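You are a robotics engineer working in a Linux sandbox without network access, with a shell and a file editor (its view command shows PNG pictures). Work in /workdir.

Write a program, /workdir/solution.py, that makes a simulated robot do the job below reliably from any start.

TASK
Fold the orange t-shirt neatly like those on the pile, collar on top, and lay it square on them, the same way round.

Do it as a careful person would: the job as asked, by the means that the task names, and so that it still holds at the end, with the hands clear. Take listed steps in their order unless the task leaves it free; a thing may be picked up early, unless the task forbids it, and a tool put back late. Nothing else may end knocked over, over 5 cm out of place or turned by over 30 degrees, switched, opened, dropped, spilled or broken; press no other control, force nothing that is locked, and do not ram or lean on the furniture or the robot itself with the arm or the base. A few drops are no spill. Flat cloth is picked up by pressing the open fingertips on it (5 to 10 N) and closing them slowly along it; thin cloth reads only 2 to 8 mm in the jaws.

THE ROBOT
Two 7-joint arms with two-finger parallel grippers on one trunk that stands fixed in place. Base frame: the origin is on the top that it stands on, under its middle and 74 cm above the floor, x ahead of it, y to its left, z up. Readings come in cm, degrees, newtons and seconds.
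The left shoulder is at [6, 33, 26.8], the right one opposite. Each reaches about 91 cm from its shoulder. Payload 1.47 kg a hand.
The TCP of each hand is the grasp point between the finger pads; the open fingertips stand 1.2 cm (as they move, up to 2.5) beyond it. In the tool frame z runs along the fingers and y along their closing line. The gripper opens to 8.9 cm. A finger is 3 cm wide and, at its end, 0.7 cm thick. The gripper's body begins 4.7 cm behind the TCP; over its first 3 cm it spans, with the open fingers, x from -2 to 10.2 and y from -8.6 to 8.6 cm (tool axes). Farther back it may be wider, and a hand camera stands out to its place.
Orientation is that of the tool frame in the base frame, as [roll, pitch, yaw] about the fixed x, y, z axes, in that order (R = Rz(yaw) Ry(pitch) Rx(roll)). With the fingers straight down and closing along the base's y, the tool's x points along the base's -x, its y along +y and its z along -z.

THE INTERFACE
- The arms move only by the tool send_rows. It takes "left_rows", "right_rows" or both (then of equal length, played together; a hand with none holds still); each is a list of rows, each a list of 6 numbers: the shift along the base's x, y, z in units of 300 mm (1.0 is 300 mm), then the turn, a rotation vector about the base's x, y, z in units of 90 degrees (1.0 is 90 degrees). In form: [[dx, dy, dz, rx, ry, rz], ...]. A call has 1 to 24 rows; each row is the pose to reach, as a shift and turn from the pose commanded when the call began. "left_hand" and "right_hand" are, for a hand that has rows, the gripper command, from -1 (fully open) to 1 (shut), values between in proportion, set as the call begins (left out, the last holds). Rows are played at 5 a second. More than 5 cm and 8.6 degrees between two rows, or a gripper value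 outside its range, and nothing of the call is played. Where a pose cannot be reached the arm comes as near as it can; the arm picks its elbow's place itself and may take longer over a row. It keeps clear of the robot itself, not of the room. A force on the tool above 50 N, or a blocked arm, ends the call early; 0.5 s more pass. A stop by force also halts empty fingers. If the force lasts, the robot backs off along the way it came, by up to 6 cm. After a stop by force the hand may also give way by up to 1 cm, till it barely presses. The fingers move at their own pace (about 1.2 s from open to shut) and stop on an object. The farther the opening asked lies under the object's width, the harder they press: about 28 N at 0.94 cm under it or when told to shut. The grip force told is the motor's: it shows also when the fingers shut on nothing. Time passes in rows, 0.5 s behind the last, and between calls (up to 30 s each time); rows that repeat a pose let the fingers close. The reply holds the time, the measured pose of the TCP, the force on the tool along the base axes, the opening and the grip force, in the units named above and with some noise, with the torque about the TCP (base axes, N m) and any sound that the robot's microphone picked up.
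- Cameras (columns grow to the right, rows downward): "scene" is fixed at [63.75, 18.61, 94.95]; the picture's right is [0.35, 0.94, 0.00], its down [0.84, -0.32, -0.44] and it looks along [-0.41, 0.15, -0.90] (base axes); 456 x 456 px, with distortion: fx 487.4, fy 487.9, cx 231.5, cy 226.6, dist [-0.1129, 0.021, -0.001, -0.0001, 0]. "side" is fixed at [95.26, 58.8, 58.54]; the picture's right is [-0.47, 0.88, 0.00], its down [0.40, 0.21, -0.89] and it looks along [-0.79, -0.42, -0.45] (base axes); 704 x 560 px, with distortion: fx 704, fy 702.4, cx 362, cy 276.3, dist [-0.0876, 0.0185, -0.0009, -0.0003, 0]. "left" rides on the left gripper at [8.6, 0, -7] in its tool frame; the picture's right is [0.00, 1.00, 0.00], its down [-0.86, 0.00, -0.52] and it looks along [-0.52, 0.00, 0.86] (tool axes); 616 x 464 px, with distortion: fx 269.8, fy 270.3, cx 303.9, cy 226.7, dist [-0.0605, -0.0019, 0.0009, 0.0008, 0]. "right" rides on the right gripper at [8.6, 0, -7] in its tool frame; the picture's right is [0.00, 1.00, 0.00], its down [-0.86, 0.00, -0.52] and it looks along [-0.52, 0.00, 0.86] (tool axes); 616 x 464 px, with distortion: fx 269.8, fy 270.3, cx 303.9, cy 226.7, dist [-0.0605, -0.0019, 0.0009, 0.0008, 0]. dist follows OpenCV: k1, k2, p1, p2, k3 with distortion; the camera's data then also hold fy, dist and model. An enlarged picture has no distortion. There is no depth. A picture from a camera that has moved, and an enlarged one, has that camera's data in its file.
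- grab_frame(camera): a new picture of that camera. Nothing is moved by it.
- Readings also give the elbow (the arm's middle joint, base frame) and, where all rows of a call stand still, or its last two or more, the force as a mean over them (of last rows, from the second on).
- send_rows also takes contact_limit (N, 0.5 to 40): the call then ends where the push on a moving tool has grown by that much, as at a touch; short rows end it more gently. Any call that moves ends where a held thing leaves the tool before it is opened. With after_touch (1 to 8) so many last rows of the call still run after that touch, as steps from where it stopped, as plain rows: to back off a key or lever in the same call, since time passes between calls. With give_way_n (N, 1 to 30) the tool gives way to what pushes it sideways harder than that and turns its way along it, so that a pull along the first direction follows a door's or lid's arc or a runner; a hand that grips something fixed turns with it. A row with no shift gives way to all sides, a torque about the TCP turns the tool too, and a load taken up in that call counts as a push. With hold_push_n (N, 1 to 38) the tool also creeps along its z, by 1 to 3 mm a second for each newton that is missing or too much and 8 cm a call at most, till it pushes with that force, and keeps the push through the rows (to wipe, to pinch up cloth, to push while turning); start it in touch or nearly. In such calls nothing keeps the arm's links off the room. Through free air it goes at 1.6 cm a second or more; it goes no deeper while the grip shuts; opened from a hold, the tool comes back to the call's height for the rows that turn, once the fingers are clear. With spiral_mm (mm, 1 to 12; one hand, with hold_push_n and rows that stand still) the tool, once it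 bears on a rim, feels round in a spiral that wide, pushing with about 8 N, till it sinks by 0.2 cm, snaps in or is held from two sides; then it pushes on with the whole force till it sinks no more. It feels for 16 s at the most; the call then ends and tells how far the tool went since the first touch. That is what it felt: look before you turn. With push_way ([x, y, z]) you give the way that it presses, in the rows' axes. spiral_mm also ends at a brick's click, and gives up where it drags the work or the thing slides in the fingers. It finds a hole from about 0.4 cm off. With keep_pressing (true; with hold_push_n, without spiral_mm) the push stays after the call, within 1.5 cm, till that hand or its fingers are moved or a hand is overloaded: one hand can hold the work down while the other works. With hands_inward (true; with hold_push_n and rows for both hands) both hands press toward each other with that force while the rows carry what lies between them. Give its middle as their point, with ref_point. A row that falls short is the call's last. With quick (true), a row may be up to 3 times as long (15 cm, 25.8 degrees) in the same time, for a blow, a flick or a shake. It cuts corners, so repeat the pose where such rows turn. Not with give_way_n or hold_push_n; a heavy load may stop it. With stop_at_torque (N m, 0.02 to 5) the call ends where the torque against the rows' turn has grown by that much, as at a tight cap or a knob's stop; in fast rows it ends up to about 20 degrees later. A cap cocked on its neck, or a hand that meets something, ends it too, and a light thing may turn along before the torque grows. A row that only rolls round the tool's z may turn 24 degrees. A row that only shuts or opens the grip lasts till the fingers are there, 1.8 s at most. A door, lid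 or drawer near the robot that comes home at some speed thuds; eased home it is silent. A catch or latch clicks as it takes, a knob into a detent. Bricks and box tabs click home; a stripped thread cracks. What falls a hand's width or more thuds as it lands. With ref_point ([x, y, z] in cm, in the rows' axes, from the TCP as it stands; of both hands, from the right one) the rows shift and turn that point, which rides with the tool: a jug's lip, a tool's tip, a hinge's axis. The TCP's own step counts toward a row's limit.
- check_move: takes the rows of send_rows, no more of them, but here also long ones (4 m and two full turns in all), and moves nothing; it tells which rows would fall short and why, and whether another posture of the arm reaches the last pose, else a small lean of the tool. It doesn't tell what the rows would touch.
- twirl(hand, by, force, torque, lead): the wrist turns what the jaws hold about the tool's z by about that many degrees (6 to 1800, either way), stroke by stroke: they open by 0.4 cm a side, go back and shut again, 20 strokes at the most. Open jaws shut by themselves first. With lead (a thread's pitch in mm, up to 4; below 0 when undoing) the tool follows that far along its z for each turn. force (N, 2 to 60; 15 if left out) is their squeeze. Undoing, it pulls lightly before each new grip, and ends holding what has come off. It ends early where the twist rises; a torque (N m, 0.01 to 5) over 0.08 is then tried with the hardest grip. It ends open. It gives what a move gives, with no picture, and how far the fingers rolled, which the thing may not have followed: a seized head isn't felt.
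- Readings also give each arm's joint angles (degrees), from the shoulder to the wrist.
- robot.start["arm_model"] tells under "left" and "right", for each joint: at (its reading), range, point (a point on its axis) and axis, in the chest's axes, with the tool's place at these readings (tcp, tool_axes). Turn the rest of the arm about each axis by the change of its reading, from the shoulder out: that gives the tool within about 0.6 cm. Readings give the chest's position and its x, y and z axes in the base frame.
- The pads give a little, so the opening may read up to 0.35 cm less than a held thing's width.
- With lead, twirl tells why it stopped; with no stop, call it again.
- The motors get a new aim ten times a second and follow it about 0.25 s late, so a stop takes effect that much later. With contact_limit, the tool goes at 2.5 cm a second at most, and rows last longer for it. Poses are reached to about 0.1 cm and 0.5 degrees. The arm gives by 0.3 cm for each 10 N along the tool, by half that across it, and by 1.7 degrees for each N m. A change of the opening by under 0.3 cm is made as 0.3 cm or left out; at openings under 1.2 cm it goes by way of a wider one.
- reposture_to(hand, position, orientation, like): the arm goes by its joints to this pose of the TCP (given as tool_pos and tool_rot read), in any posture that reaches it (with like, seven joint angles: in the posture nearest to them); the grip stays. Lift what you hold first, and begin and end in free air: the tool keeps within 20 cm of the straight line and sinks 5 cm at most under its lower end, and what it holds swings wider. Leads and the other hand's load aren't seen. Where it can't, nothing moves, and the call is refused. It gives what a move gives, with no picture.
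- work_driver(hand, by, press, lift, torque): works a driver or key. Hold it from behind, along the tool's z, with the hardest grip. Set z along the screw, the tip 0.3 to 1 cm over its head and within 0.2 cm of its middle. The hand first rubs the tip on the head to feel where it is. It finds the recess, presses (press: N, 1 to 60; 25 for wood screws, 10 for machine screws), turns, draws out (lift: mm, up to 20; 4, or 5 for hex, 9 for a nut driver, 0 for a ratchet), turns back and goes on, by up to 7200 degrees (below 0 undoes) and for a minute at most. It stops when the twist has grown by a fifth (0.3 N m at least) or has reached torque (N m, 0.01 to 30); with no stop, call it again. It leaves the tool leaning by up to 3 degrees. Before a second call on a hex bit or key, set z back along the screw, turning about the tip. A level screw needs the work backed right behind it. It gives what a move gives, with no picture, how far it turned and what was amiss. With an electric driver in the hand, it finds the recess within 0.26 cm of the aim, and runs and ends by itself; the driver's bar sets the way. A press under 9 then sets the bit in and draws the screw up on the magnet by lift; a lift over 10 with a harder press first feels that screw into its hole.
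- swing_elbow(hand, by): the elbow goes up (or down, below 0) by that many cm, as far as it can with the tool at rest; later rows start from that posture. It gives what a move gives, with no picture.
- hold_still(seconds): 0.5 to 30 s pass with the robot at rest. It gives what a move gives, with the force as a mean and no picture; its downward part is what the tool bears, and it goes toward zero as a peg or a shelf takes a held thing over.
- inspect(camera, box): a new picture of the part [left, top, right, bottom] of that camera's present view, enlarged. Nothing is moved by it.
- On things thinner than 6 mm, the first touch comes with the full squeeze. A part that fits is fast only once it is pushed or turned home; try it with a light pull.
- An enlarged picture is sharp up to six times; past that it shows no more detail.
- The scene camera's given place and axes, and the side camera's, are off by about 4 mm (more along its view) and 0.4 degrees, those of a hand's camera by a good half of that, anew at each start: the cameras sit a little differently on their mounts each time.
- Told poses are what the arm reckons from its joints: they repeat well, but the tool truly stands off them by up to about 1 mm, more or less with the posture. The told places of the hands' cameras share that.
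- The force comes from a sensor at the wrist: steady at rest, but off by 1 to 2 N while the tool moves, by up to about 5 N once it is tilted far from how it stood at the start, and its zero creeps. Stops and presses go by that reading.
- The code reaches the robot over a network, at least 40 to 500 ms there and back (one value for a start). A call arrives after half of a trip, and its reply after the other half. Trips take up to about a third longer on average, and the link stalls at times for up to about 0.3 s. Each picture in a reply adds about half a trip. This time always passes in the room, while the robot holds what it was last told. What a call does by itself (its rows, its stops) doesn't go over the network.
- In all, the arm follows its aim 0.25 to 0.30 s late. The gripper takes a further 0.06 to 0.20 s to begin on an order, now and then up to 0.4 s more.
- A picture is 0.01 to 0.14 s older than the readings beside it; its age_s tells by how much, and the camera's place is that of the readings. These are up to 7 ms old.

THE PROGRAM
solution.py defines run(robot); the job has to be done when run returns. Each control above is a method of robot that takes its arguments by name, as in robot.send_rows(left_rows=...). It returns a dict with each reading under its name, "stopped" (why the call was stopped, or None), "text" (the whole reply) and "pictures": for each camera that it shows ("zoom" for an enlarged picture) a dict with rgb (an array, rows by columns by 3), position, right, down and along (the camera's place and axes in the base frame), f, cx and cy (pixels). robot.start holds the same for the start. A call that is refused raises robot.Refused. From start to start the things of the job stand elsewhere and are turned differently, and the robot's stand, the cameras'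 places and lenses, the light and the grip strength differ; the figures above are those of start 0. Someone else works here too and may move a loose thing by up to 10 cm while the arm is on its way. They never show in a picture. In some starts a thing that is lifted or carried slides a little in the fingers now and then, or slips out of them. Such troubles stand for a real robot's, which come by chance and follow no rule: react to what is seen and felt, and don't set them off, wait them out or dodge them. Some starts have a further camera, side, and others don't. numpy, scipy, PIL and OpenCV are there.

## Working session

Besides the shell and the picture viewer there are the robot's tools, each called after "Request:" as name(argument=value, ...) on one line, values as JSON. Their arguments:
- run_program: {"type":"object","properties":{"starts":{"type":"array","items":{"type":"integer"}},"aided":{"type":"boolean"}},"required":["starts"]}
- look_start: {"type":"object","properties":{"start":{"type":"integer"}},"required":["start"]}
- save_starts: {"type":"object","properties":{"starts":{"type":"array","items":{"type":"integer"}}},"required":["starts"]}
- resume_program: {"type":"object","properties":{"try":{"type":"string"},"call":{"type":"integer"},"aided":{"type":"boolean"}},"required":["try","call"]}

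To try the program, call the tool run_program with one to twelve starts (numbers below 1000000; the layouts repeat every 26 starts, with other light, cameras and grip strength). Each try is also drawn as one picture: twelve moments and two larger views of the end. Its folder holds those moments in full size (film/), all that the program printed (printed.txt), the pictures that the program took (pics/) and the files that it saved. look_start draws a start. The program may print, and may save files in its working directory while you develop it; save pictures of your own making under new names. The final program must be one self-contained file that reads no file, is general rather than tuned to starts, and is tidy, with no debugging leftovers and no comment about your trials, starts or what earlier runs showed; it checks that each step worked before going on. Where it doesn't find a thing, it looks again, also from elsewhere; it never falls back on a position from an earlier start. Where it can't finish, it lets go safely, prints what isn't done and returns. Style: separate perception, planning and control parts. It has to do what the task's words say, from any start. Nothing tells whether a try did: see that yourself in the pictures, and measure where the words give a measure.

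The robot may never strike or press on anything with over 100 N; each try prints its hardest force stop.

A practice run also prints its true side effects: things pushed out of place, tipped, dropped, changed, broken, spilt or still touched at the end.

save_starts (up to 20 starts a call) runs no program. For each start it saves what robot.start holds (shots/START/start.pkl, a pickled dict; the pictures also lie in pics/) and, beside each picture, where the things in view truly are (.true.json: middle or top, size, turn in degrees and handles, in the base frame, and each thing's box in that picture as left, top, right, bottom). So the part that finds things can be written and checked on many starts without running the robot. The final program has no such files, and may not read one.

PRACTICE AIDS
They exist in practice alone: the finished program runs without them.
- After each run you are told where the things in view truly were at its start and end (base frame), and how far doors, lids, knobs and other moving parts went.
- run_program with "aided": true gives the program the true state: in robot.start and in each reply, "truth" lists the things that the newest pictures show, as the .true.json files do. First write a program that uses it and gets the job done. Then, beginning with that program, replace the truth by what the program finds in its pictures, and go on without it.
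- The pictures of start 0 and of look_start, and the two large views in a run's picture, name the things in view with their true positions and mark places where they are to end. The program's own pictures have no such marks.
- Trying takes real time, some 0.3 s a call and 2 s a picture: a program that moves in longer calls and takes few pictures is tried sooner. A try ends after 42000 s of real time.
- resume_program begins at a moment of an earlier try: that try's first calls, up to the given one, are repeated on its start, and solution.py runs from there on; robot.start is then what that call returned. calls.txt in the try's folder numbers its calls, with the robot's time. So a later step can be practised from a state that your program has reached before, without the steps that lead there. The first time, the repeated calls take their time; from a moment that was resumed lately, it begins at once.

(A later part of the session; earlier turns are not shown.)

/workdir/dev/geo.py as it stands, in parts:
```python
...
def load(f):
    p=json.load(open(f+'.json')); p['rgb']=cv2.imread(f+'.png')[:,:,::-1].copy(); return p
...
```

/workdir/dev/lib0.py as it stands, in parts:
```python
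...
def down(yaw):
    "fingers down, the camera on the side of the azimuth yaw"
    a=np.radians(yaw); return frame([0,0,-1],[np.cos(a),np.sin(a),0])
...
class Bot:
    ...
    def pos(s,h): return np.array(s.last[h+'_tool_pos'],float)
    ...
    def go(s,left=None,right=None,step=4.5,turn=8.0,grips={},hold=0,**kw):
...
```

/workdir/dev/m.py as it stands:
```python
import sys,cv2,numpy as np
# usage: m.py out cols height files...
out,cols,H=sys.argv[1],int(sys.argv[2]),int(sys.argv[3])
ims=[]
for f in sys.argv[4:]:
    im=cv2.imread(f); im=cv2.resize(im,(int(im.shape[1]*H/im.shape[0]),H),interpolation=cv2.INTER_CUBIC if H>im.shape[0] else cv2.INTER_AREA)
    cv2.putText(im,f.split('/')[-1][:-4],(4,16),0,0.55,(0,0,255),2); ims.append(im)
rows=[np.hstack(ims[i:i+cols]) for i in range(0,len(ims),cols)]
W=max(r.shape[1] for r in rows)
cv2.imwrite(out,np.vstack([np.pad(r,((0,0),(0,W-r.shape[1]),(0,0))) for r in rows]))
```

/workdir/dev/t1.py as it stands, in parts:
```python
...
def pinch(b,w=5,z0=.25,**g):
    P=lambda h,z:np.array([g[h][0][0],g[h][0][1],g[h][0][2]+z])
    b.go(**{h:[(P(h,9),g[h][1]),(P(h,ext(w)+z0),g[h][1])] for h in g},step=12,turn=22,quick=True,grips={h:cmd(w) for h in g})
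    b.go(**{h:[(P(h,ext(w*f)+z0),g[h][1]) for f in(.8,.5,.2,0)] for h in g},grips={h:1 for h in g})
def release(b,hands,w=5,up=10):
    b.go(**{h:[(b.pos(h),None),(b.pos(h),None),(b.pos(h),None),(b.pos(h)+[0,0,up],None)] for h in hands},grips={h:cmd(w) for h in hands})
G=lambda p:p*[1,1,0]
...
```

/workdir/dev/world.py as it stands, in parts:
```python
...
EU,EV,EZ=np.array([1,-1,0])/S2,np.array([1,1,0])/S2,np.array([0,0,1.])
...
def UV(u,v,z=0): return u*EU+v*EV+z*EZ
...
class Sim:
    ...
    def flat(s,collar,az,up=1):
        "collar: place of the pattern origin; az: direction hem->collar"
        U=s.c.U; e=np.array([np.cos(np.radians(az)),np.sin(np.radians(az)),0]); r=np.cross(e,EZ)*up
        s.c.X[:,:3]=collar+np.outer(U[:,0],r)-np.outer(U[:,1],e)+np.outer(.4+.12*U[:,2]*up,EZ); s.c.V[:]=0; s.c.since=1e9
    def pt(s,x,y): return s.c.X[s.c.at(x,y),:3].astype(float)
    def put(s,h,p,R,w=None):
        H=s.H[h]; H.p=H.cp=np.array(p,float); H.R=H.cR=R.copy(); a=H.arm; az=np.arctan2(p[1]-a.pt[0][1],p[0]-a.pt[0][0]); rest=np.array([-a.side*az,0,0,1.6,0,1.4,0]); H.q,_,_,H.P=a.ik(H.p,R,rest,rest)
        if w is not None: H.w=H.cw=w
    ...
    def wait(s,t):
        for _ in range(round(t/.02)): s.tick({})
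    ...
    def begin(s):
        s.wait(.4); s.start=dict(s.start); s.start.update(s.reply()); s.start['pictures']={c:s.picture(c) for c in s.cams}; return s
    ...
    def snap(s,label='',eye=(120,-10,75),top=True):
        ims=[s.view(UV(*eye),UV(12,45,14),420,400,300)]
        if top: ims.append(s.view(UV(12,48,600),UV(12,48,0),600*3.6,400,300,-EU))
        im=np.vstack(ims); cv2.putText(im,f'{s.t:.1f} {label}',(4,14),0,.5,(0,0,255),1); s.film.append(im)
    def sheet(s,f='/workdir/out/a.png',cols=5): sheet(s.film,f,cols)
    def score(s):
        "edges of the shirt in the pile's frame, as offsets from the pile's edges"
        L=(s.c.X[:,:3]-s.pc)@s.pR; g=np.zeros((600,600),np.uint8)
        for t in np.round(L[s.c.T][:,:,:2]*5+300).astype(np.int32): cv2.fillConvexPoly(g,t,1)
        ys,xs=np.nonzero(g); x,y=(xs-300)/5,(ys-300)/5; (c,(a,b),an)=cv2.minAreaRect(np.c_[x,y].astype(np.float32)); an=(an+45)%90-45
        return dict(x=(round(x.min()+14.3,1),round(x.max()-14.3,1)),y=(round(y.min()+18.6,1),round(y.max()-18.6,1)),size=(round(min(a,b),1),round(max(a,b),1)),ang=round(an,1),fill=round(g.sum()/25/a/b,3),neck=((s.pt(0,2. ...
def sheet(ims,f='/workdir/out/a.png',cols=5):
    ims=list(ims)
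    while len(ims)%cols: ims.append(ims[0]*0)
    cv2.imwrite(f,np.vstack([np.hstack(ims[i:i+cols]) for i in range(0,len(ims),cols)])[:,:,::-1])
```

View /workdir/out/a.png

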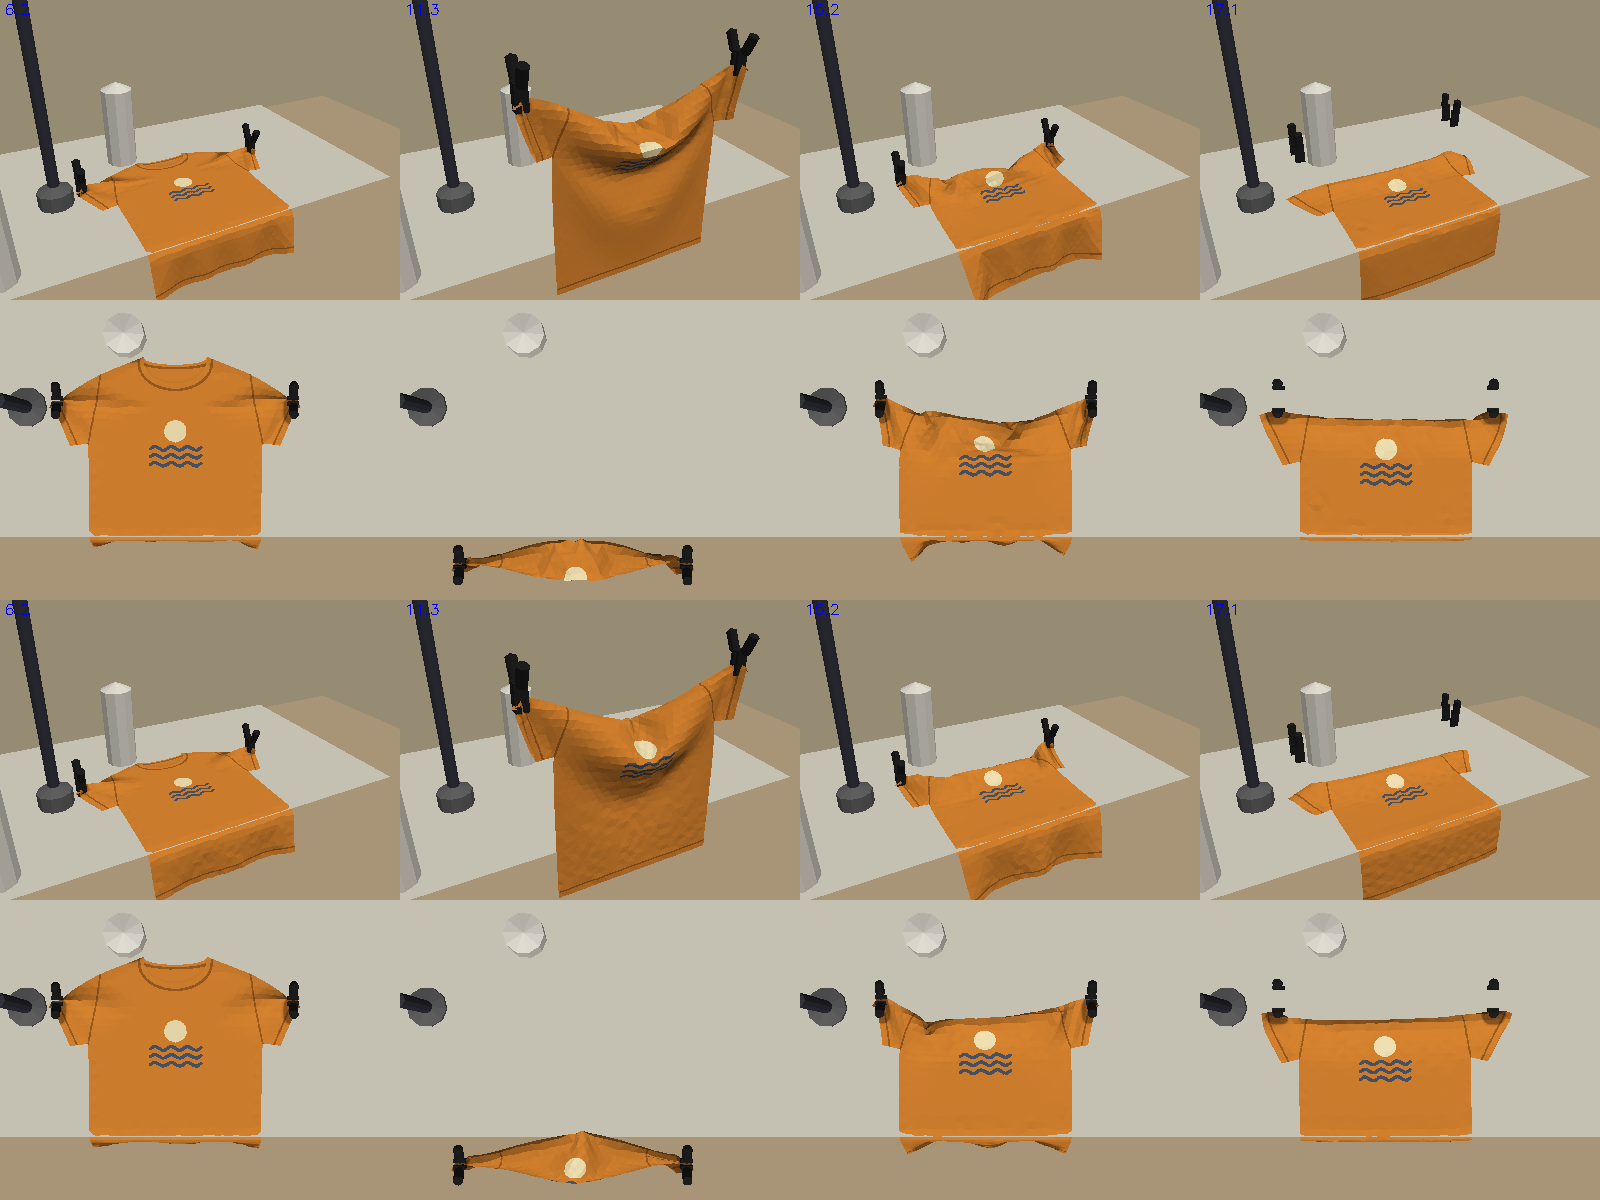

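View /workdir/out/b.png

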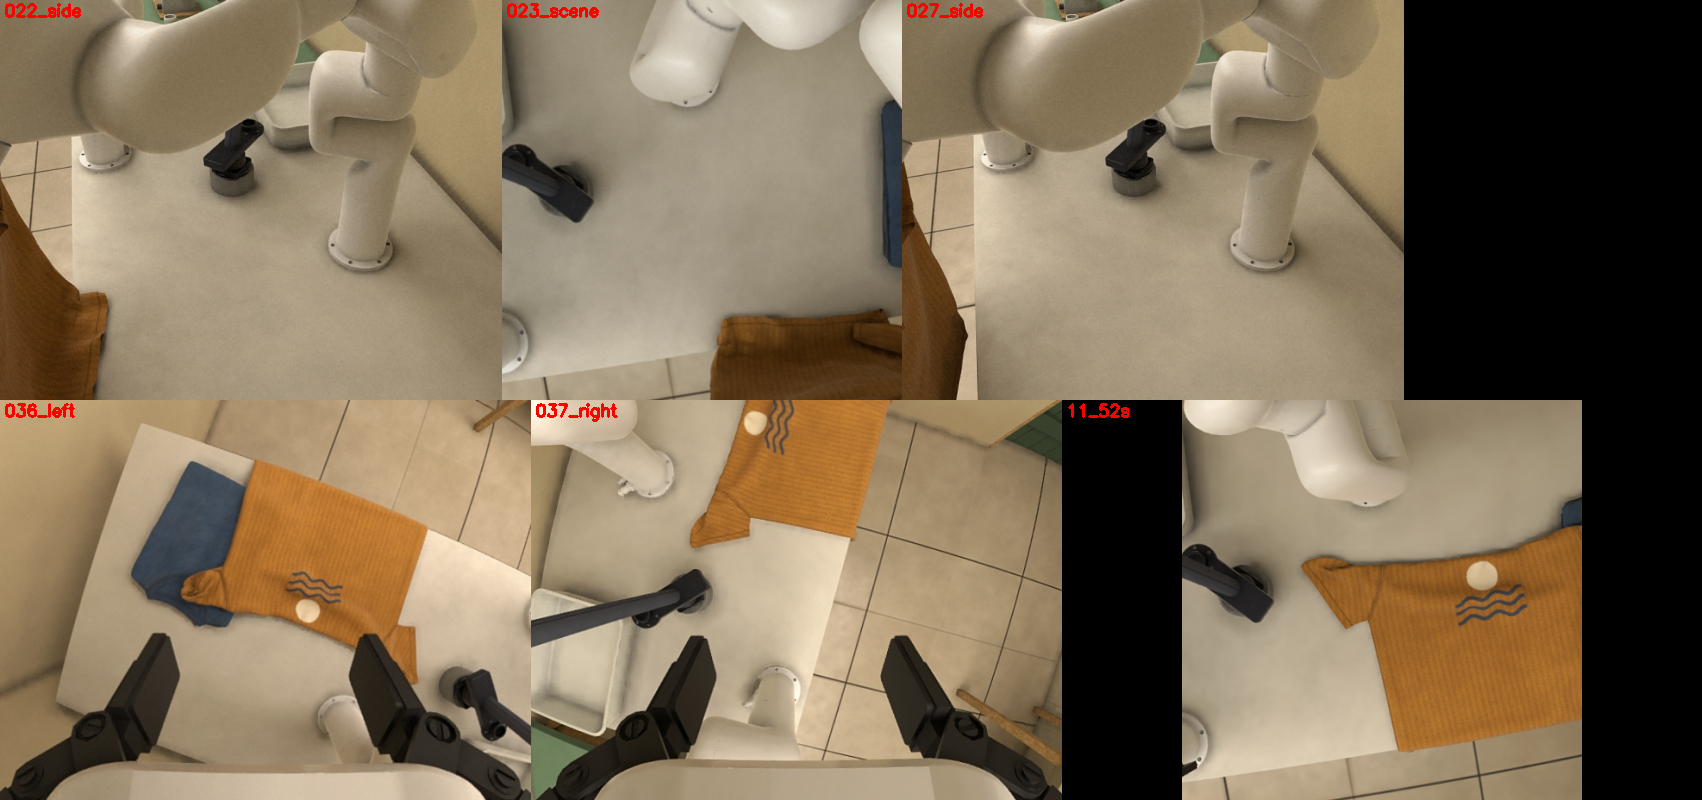

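```bash
cd /workdir; cat > dev/t2.py <<'E'
from t1 import *
import pickle
c=float(sys.argv[1])
s=Sim(0,arms=False,c=c); s.flat(UV(17,-0),225); s.pc+=UV(0,12); s.flat(UV(21,4),225); s.begin(); s.c.V[:,2]=-1; s.wait(1.5); b=Bot(s)
# face up, collar at -v: side A (+x) is inner
s.snap('flat')
pinch(b,right=(G(s.pt(14.3,4)),down(45)),left=(G(s.pt(14.3,63)),down(45))); vr,vl=b.pos('right')@EV,b.pos('left')@EV
def both(path,dv=0,**k): b.go(right=[(UV(u,vr+dv,z),None) for u,z in path],left=[(UV(u,vl-dv,z),None) for u,z in path],**k)
both([(10,25),(20,54)],hold=2); s.snap('hang')
both([(14,53)]); both([(15.5,49),(35.5,29)]); s.snap('mid')
both([(20,15)]); s.snap(); both([(6.5,2.2)]); s.snap()
release(b,['left','right']); s.snap('strip')
pl,pr=G(s.pt(12.8,37.5)),G(s.pt(-12.8,37.5))
pinch(b,left=(pl,down(-45)),right=(pr,down(135))); ul,ur=pl@EU,pr@EU; v0=pl@EV
def both(path,**k): b.go(right=[(UV(ur,v,z),None) for v,z in path],left=[(UV(ul,v,z),None) for v,z in path],**k)
both([(v0-8,15),(v0-24,30)],hold=2); s.snap('hang')
both([(v0-15,20)]); s.snap();both([(v0+2,3)]); release(b,['left','right']); s.snap('pack')
pickle.dump(s.c.X,open(f'/tmp/pack_g{c}.pk','wb'))
s.sheet(f'/workdir/out/t2_{c}.png')
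E
(python3 dev/t2.py 2.0 & python3 dev/t2.py 3.0; wait); python3 dev/m.py out/a.png 1 1000 out/t2_2.0.png out/t2_3.0.png
```

```text
(no output)
```

View /workdir/out/a.png

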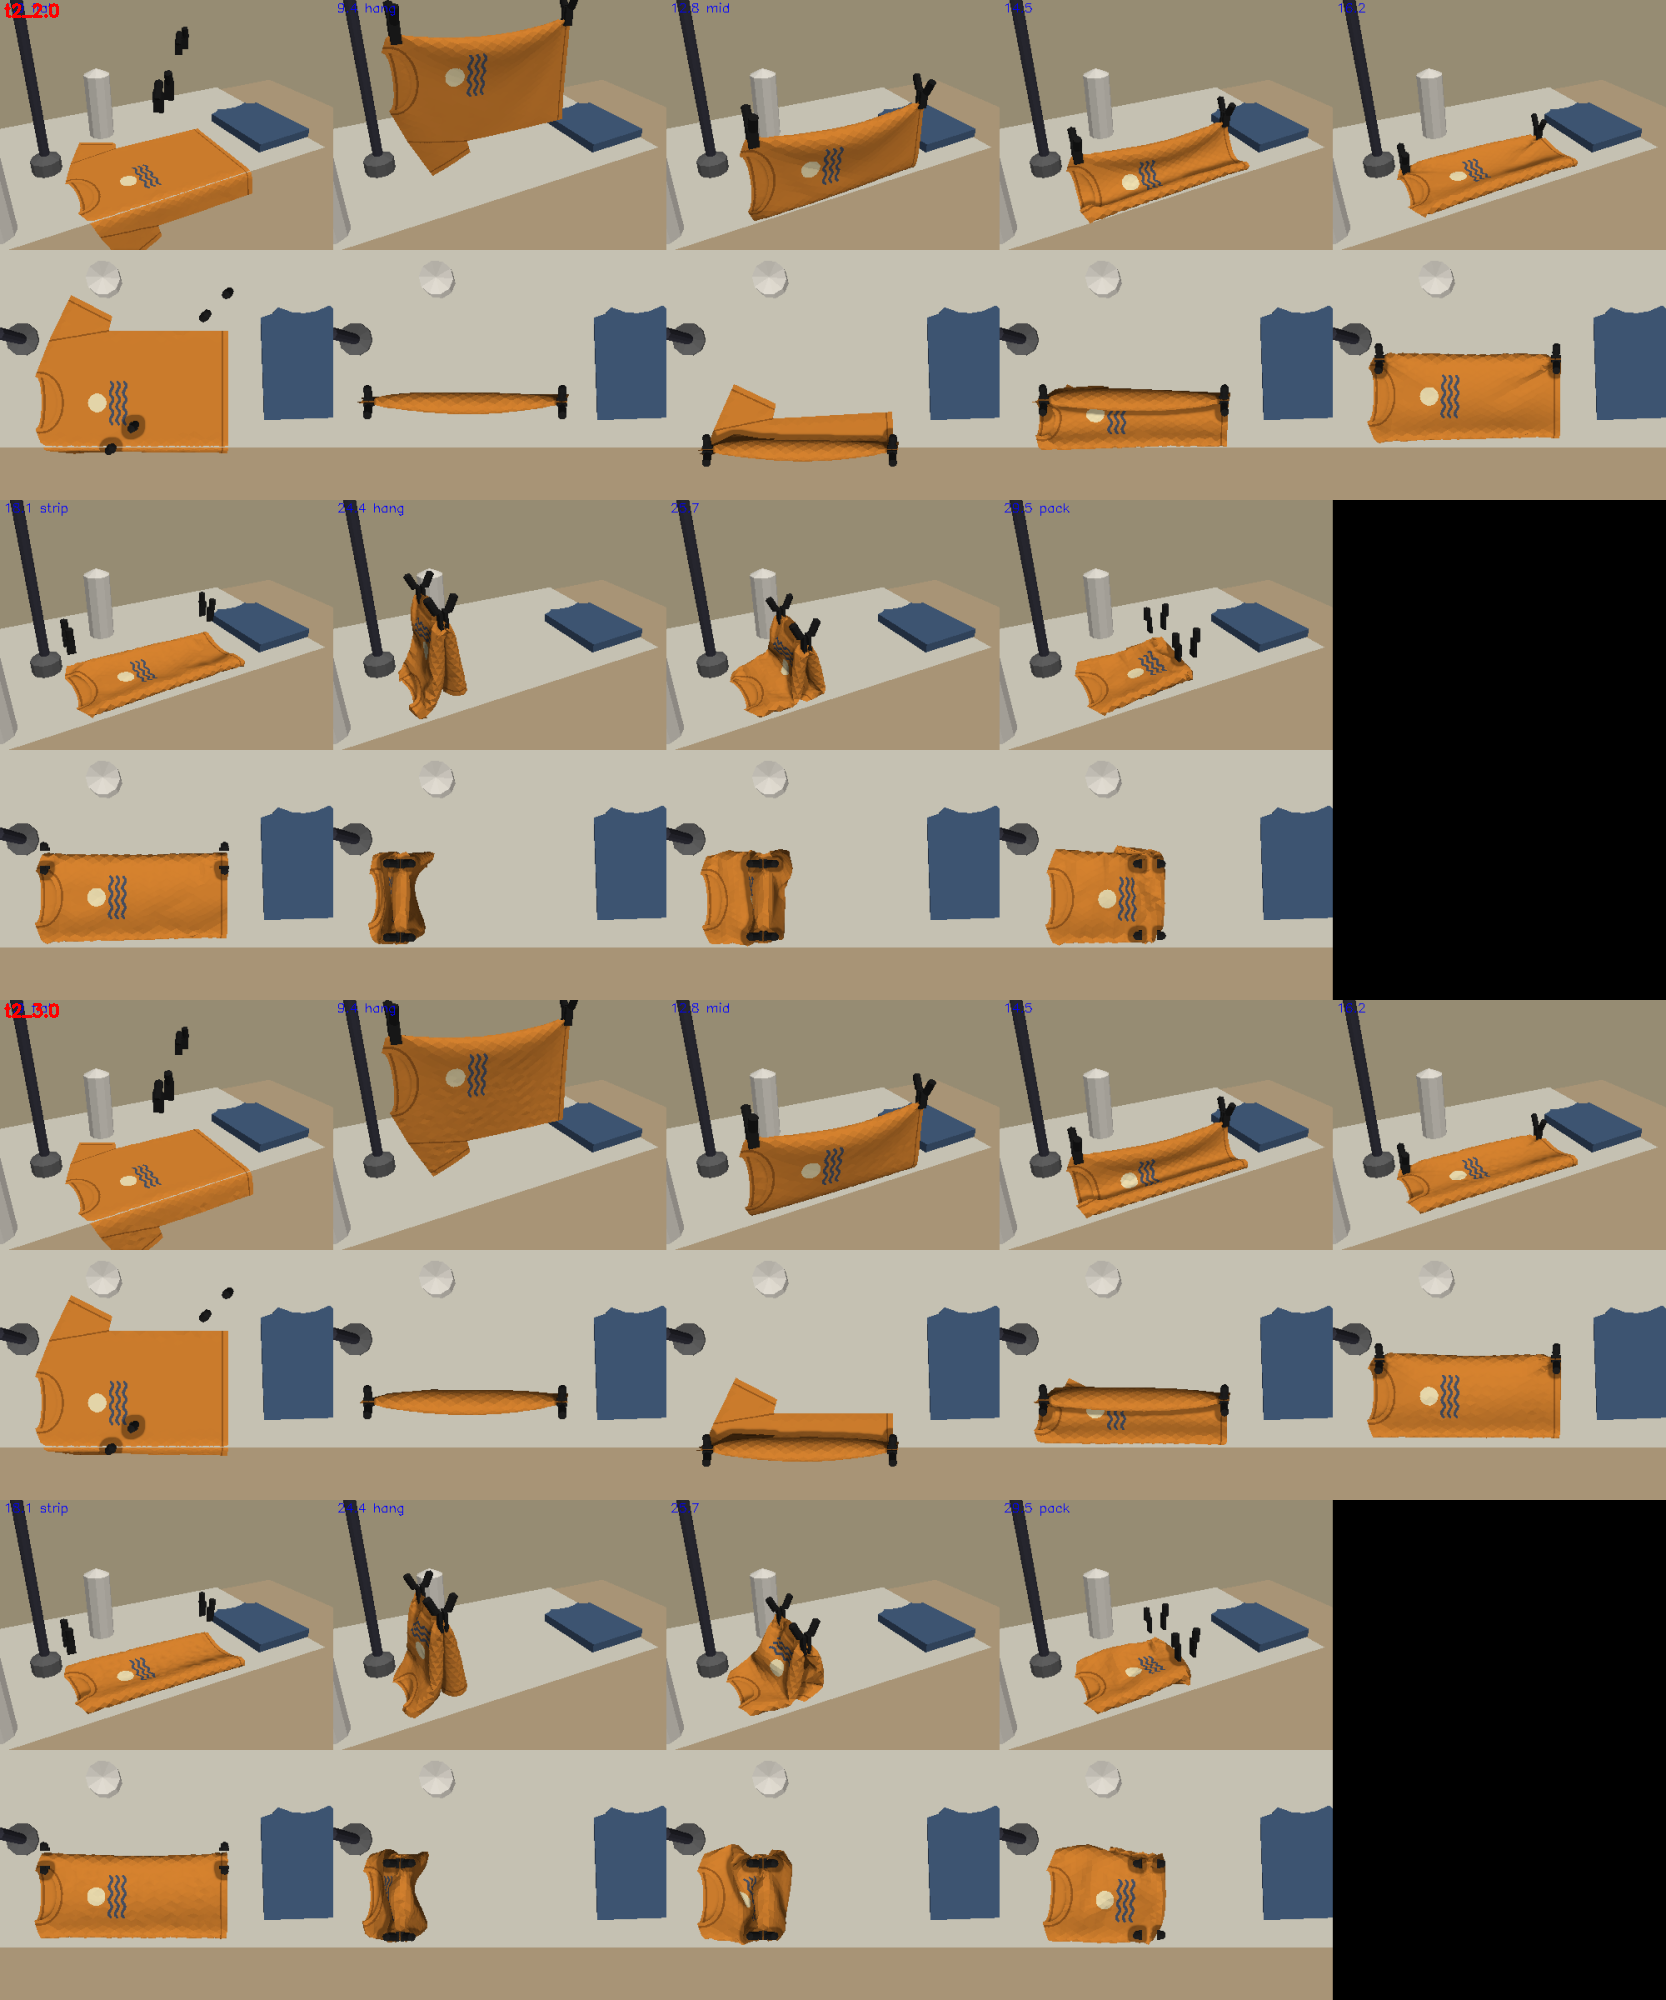

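```bash
cd /workdir; cat > dev/t3.py <<'E'
from t1 import *
import pickle
c=float(sys.argv[1])
s=Sim(0,arms=False,c=c); s.pc+=UV(0,16); s.flat(UV(9,10),225,-1); s.begin(); s.c.V[:,2]=-1; s.wait(1.5); b=Bot(s)
def arc(p,line,n,f=.55,ex=0,ze=2.5):
    d=(p-line)@n; o=p-n*d
    return [o+n*d*np.cos(t)+[0,0,max(ze,abs(d)*f*np.sin(t)+2.5)] for t in np.radians([40,90,140])]+[o-n*(d-ex*np.sign(d))+[0,0,ze]]
def fold(pl,pr,line,n,yl,yr,**k):
    pinch(b,left=(pl,down(yl)),right=(pr,down(yr)))
    b.go(left=[(q,None) for q in arc(pl,line,n,**k)],right=[(q,None) for q in arc(pr,line,n,**k)]); s.snap()
    release(b,['left','right']); s.snap()
for m in(1,-1):
    line=s.pt(m*14.3,40); fold(G(s.pt(m*22.5,63)),G(s.pt(m*33,13)),line,EU,45,45,ex=1.5)
u=(s.pt(0,60)@EU); v=s.pt(0,63)@EV
fold(UV(u-12,v),UV(u+12,v),s.pt(0,37.5),EV,-45,135,ex=1.5,ze=3.5)
pickle.dump(s.c.X,open(f'/tmp/pack_c{c}.pk','wb'))
s.sheet(f'/workdir/out/t2_{c}.png',6)
E
(python3 dev/t3.py 2.0 & python3 dev/t3.py 1.4; wait); python3 dev/m.py out/a.png 1 500 out/t2_2.0.png out/t2_1.4.png
```

```text
(no output)
```

View /workdir/out/a.png

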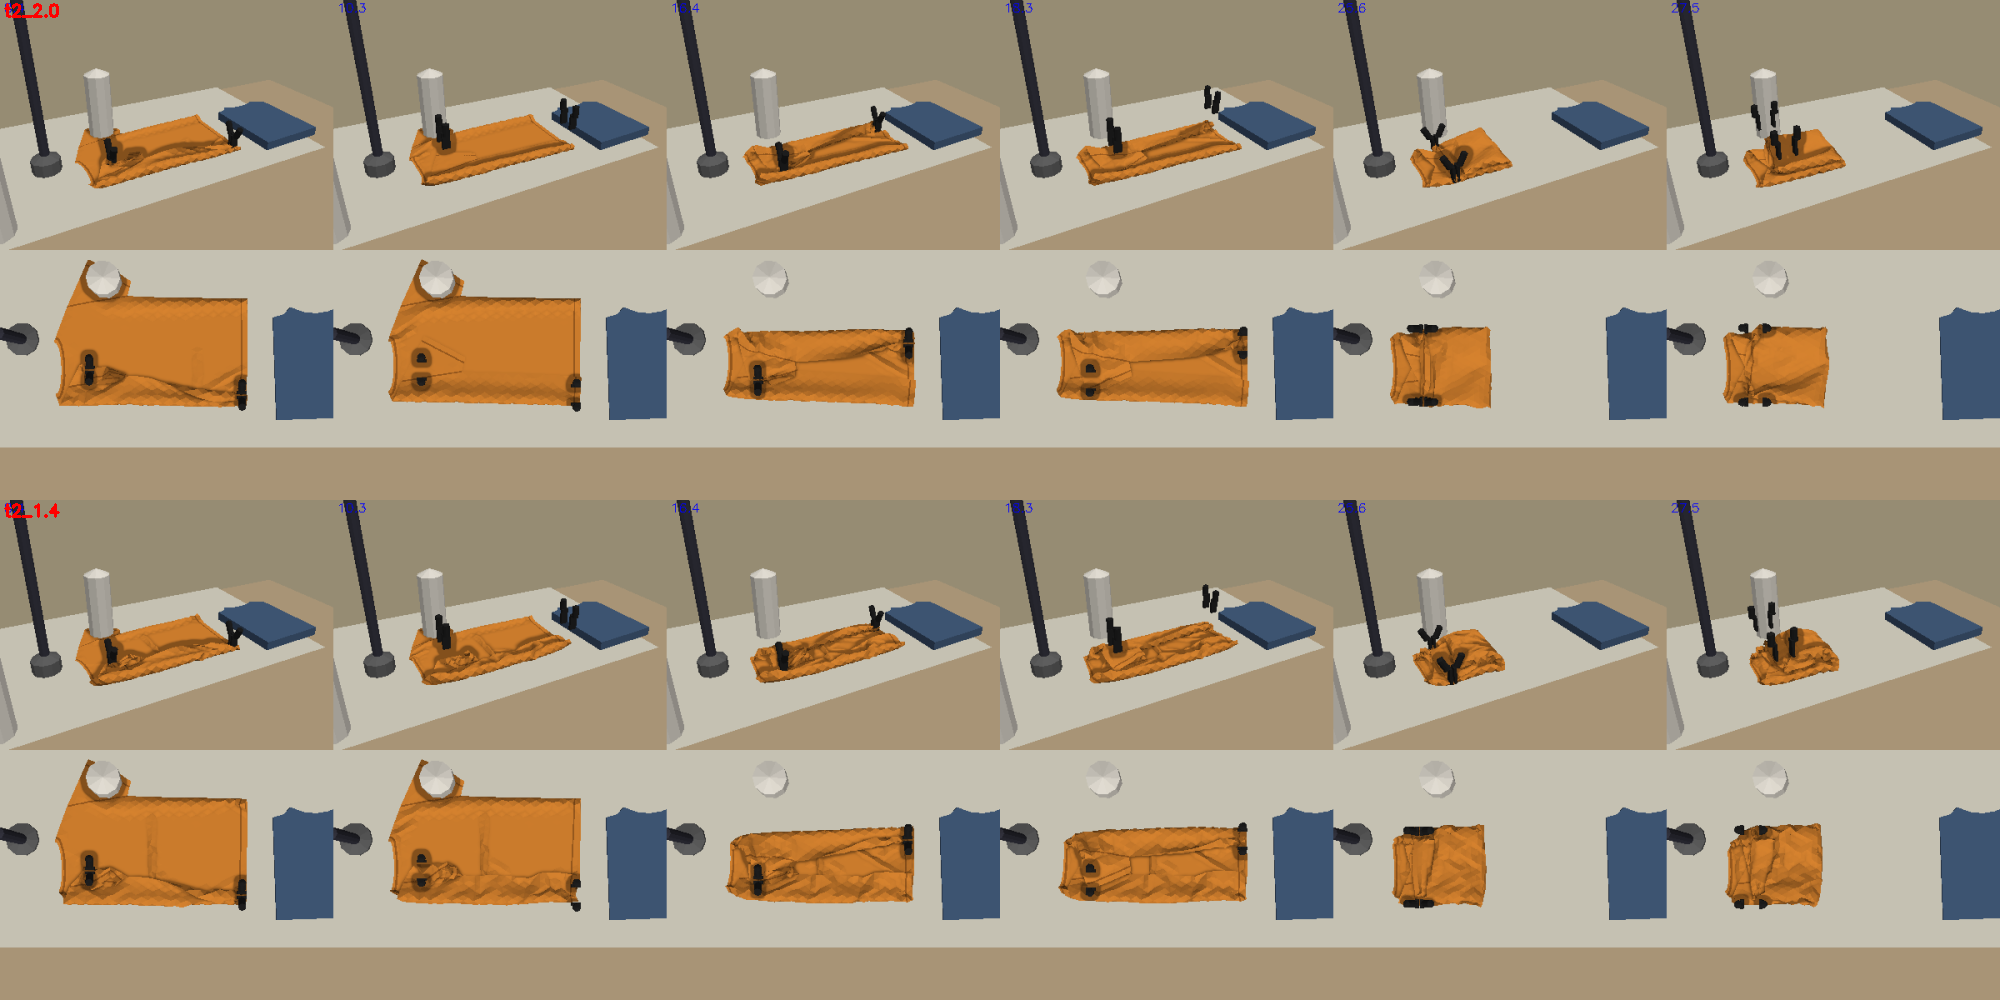

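```bash
cd /workdir; cat > dev/t4.py <<'E'
from t1 import *
import pickle
c=float(sys.argv[1]); mode=sys.argv[2]
s=Sim(0,arms=False,c=c); s.pc+=UV(0,-4); s.pR=Rot.from_euler('z',45,degrees=True).as_matrix(); s.c.X[:]=pickle.load(open(f'/tmp/pack_{sys.argv[3]}{c}.pk','rb')); s.begin(); b=Bot(s)
X=s.c.X[:,:3]; vf=(X@EV).max(); u=(X@EU).mean(); pu,pv=s.pc@EU,s.pc@EV; print(np.ptp(X@EU),np.ptp(X@EV),X[:,2].max())
pinch(b,w=7,left=(UV(u,vf-3,.6),down(45)))
b.go(left=[(UV(u,vf-12,18),None),(UV(u,vf-30,45),None)],hold=3); s.snap('hang')
yaw=135 if sys.argv[3]=='c' else -45
b.go(left=(UV(pu-20,pv,45),down(yaw)),hold=5); s.snap(eye=(90,20,70))
for k in(10,20,28): b.go(left=(UV(pu-20+k,pv,42-k),None)); s.snap(eye=(90,20,70))
b.go(left=(UV(pu+16,pv,7),None)); release(b,['left']); s.snap(eye=(90,20,70)); print(s.score())
s.sheet(f'/workdir/out/t2_{sys.argv[3]}.png',6)
E
(python3 dev/t4.py 2.0 a c & python3 dev/t4.py 2.0 a g; wait); python3 dev/m.py out/a.png 1 500 out/t2_c.png out/t2_g.png
```

```text
33.302020127029145 39.98697357901577 6.9742436
{'x': (np.float64(-0.1), np.float64(4.3)), 'y': (np.float64(0.6), np.float64(3.2)), 'size': (33.0, 39.2), 'ang': -4.6, 'fill': np.float64(0.77), 'neck': [3.4, 19.0, 2.9], 'top': 13.2}
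27.81856070970889 35.688675786801724 7.553516
{'x': (np.float64(-7.1), np.float64(-4.3)), 'y': (np.float64(-5.0), np.float64(-13.4)), 'size': (27.3, 28.6), 'ang': 15.8, 'fill': np.float64(0.731), 'neck': [-7.3, 1.0, 8.1], 'top': 14.1}
```

View /workdir/out/a.png

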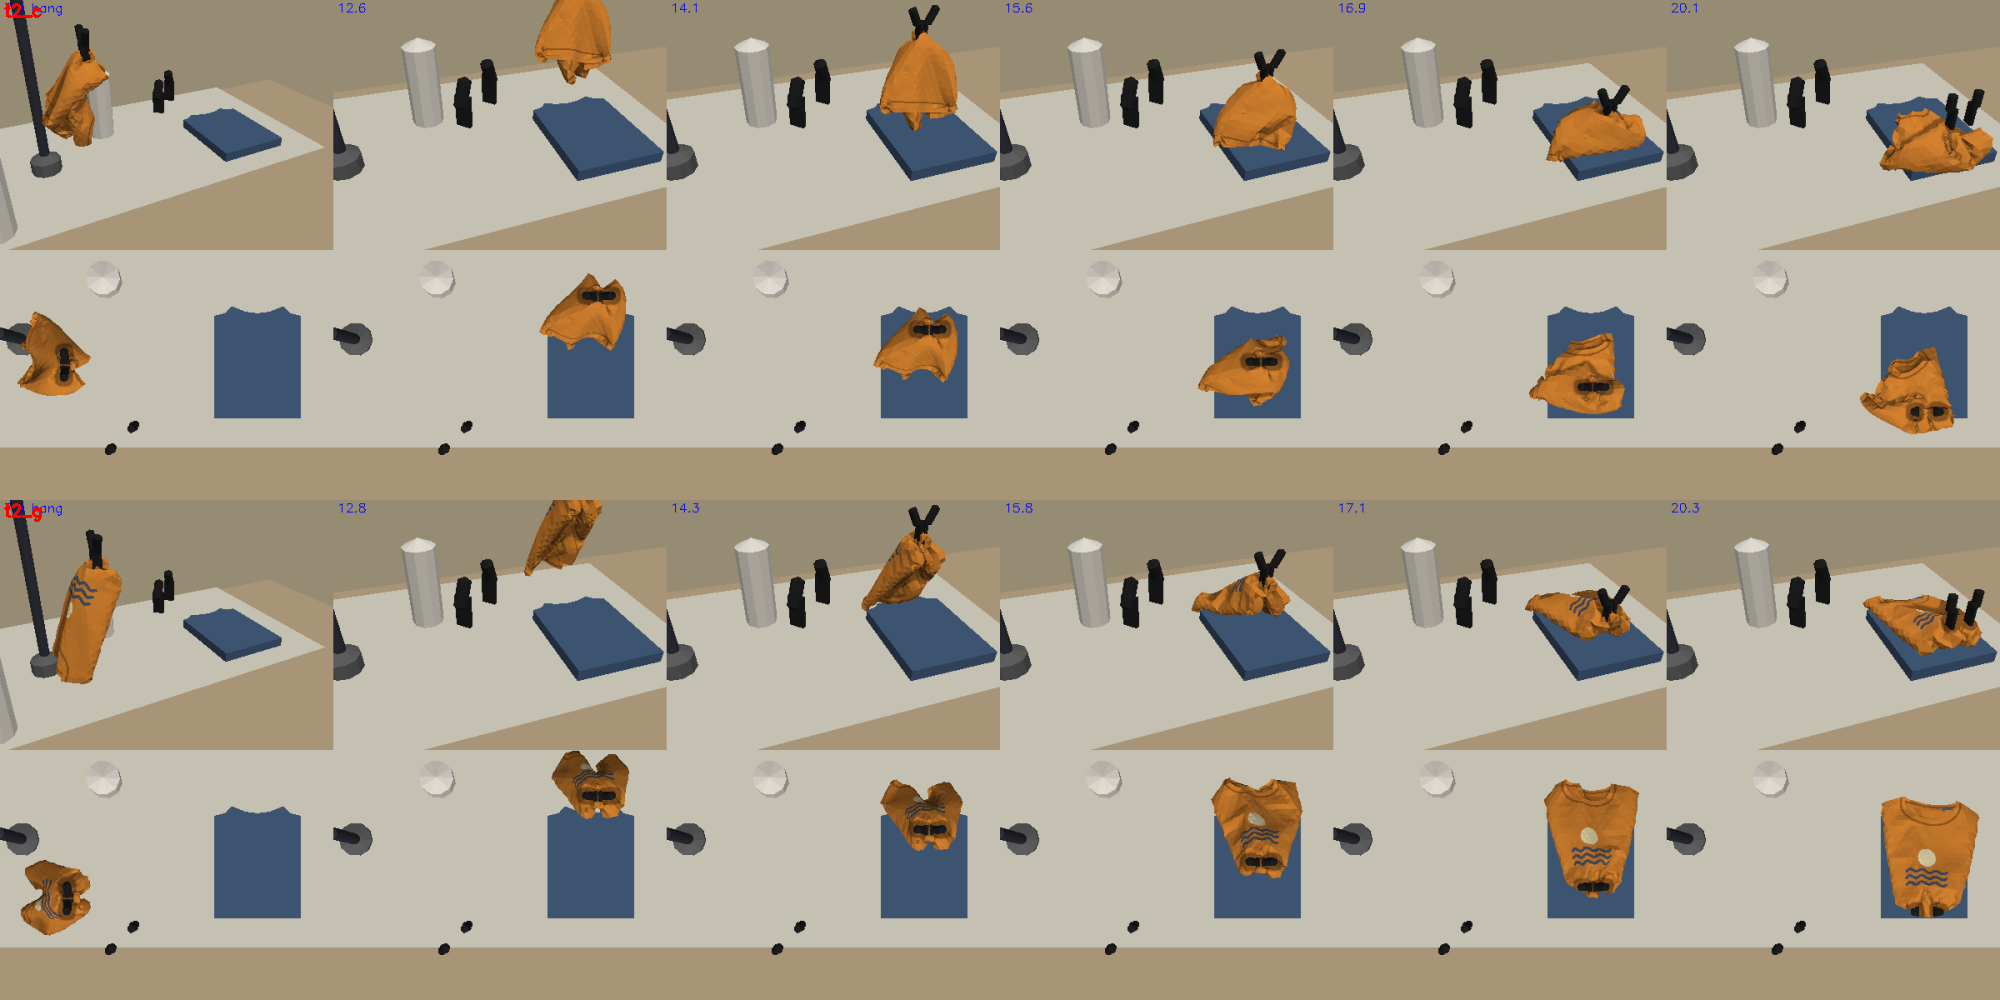

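```bash
cd /workdir; cat > dev/t4.py <<'E'
from t1 import *
import pickle
c=float(sys.argv[1]); mode=sys.argv[2]; pk=sys.argv[3]
s=Sim(0,arms=False,c=c); s.pc+=UV(0,-4); s.pR=Rot.from_euler('z',45,degrees=True).as_matrix(); s.c.X[:]=pickle.load(open(f'/tmp/pack_{pk}{c}.pk','rb')); s.put('right',UV(30,-40,40),down(0))
X=s.c.X[:,:3]; pu,pv=s.pc@EU,s.pc@EV; E=(90,30,70)
def place(ctr,a):
    m=(X.max(0)+X.min(0))/2*[1,1,0]; X[:]=(X-m)@Rot.from_euler('z',a,degrees=True).as_matrix().T+ctr
if mode=='hang':
    s.begin(); b=Bot(s); vf=(X@EV).max(); u=(X@EU).mean()
    pinch(b,w=8,left=(UV(u,vf-3,.6),down(-45)))
    b.go(left=[(UV(u,vf-12,18),None),(UV(u,vf-22,45),None)],hold=3); s.snap('hang')
    b.go(left=(UV(pu-20,pv,45),down(45 if pk=='c' else -135)),hold=5); s.snap(eye=E)
    for k in(10,20,28): b.go(left=(UV(pu-20+k,pv,42-k),None)); s.snap(eye=E)
    b.go(left=(UV(pu+16,pv,7),None))
if mode=='side':
    place(UV(pu,pv-33),-90); s.begin(); b=Bot(s); vf=(X@EV).max()
    pinch(b,w=8,left=(UV(pu+2,vf-3,.6),down(-45))); s.snap(eye=E)
    for dv,z in((0,16),(8,16),(18,14),(28,10)): b.go(left=(UV(pu+2,vf-3+dv,z),None)); s.snap(eye=E)
    b.go(left=(UV(pu+2,pv+12,7),None))
if mode=='front':
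    s.pR=Rot.from_euler('z',135,degrees=True).as_matrix(); s.pc+=UV(0,6); pv+=6
    place(UV(pu,pv-41),0); s.begin(); b=Bot(s); vf=(X@EV).max()
    pinch(b,w=8,left=(UV(pu,vf-3,.6),down(-45))); s.snap(eye=E)
    for dv,z in((0,14),(8,14),(20,12),(32,9)): b.go(left=(UV(pu,vf-3+dv,z),None)); s.snap(eye=E)
    b.go(left=(UV(pu,pv+16,7),None))
release(b,['left']); s.snap(eye=E); print(mode,s.score())
s.sheet(f'/workdir/out/t2_{mode}{pk}.png',6)
E
(python3 dev/t4.py 2.0 hang c & python3 dev/t4.py 2.0 hang g; wait; python3 dev/t4.py 2.0 side g & python3 dev/t4.py 2.0 front g; wait); python3 dev/m.py out/a.png 1 500 out/t2_hangc.png out/t2_hangg.png out/t2_sideg.png out/t2_frontg.png
```

```text
hang {'x': (np.float64(-1.7), np.float64(2.3)), 'y': (np.float64(-1.0), np.float64(1.4)), 'size': (32.6, 39.6), 'ang': 0.0, 'fill': np.float64(0.823), 'neck': [1.3, 17.8, 3.7], 'top': 12.7}
hang {'x': (np.float64(-1.3), np.float64(-0.3)), 'y': (np.float64(-4.8), np.float64(-6.4)), 'size': (28.1, 34.4), 'ang': 6.3, 'fill': np.float64(0.845), 'neck': [-0.0, 7.1, 5.7], 'top': 12.0}
front {'x': (np.float64(-2.9), np.float64(2.3)), 'y': (np.float64(-1.0), np.float64(1.8)), 'size': (33.8, 39.9), 'ang': 0.6, 'fill': np.float64(0.835), 'neck': [-0.3, 18.4, 3.2], 'top': 11.0}
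side {'x': (np.float64(-6.3), np.float64(2.3)), 'y': (np.float64(-1.0), np.float64(1.0)), 'size': (35.4, 40.9), 'ang': 7.8, 'fill': np.float64(0.848), 'neck': [-0.8, 17.8, 3.8], 'top': 11.2}
```

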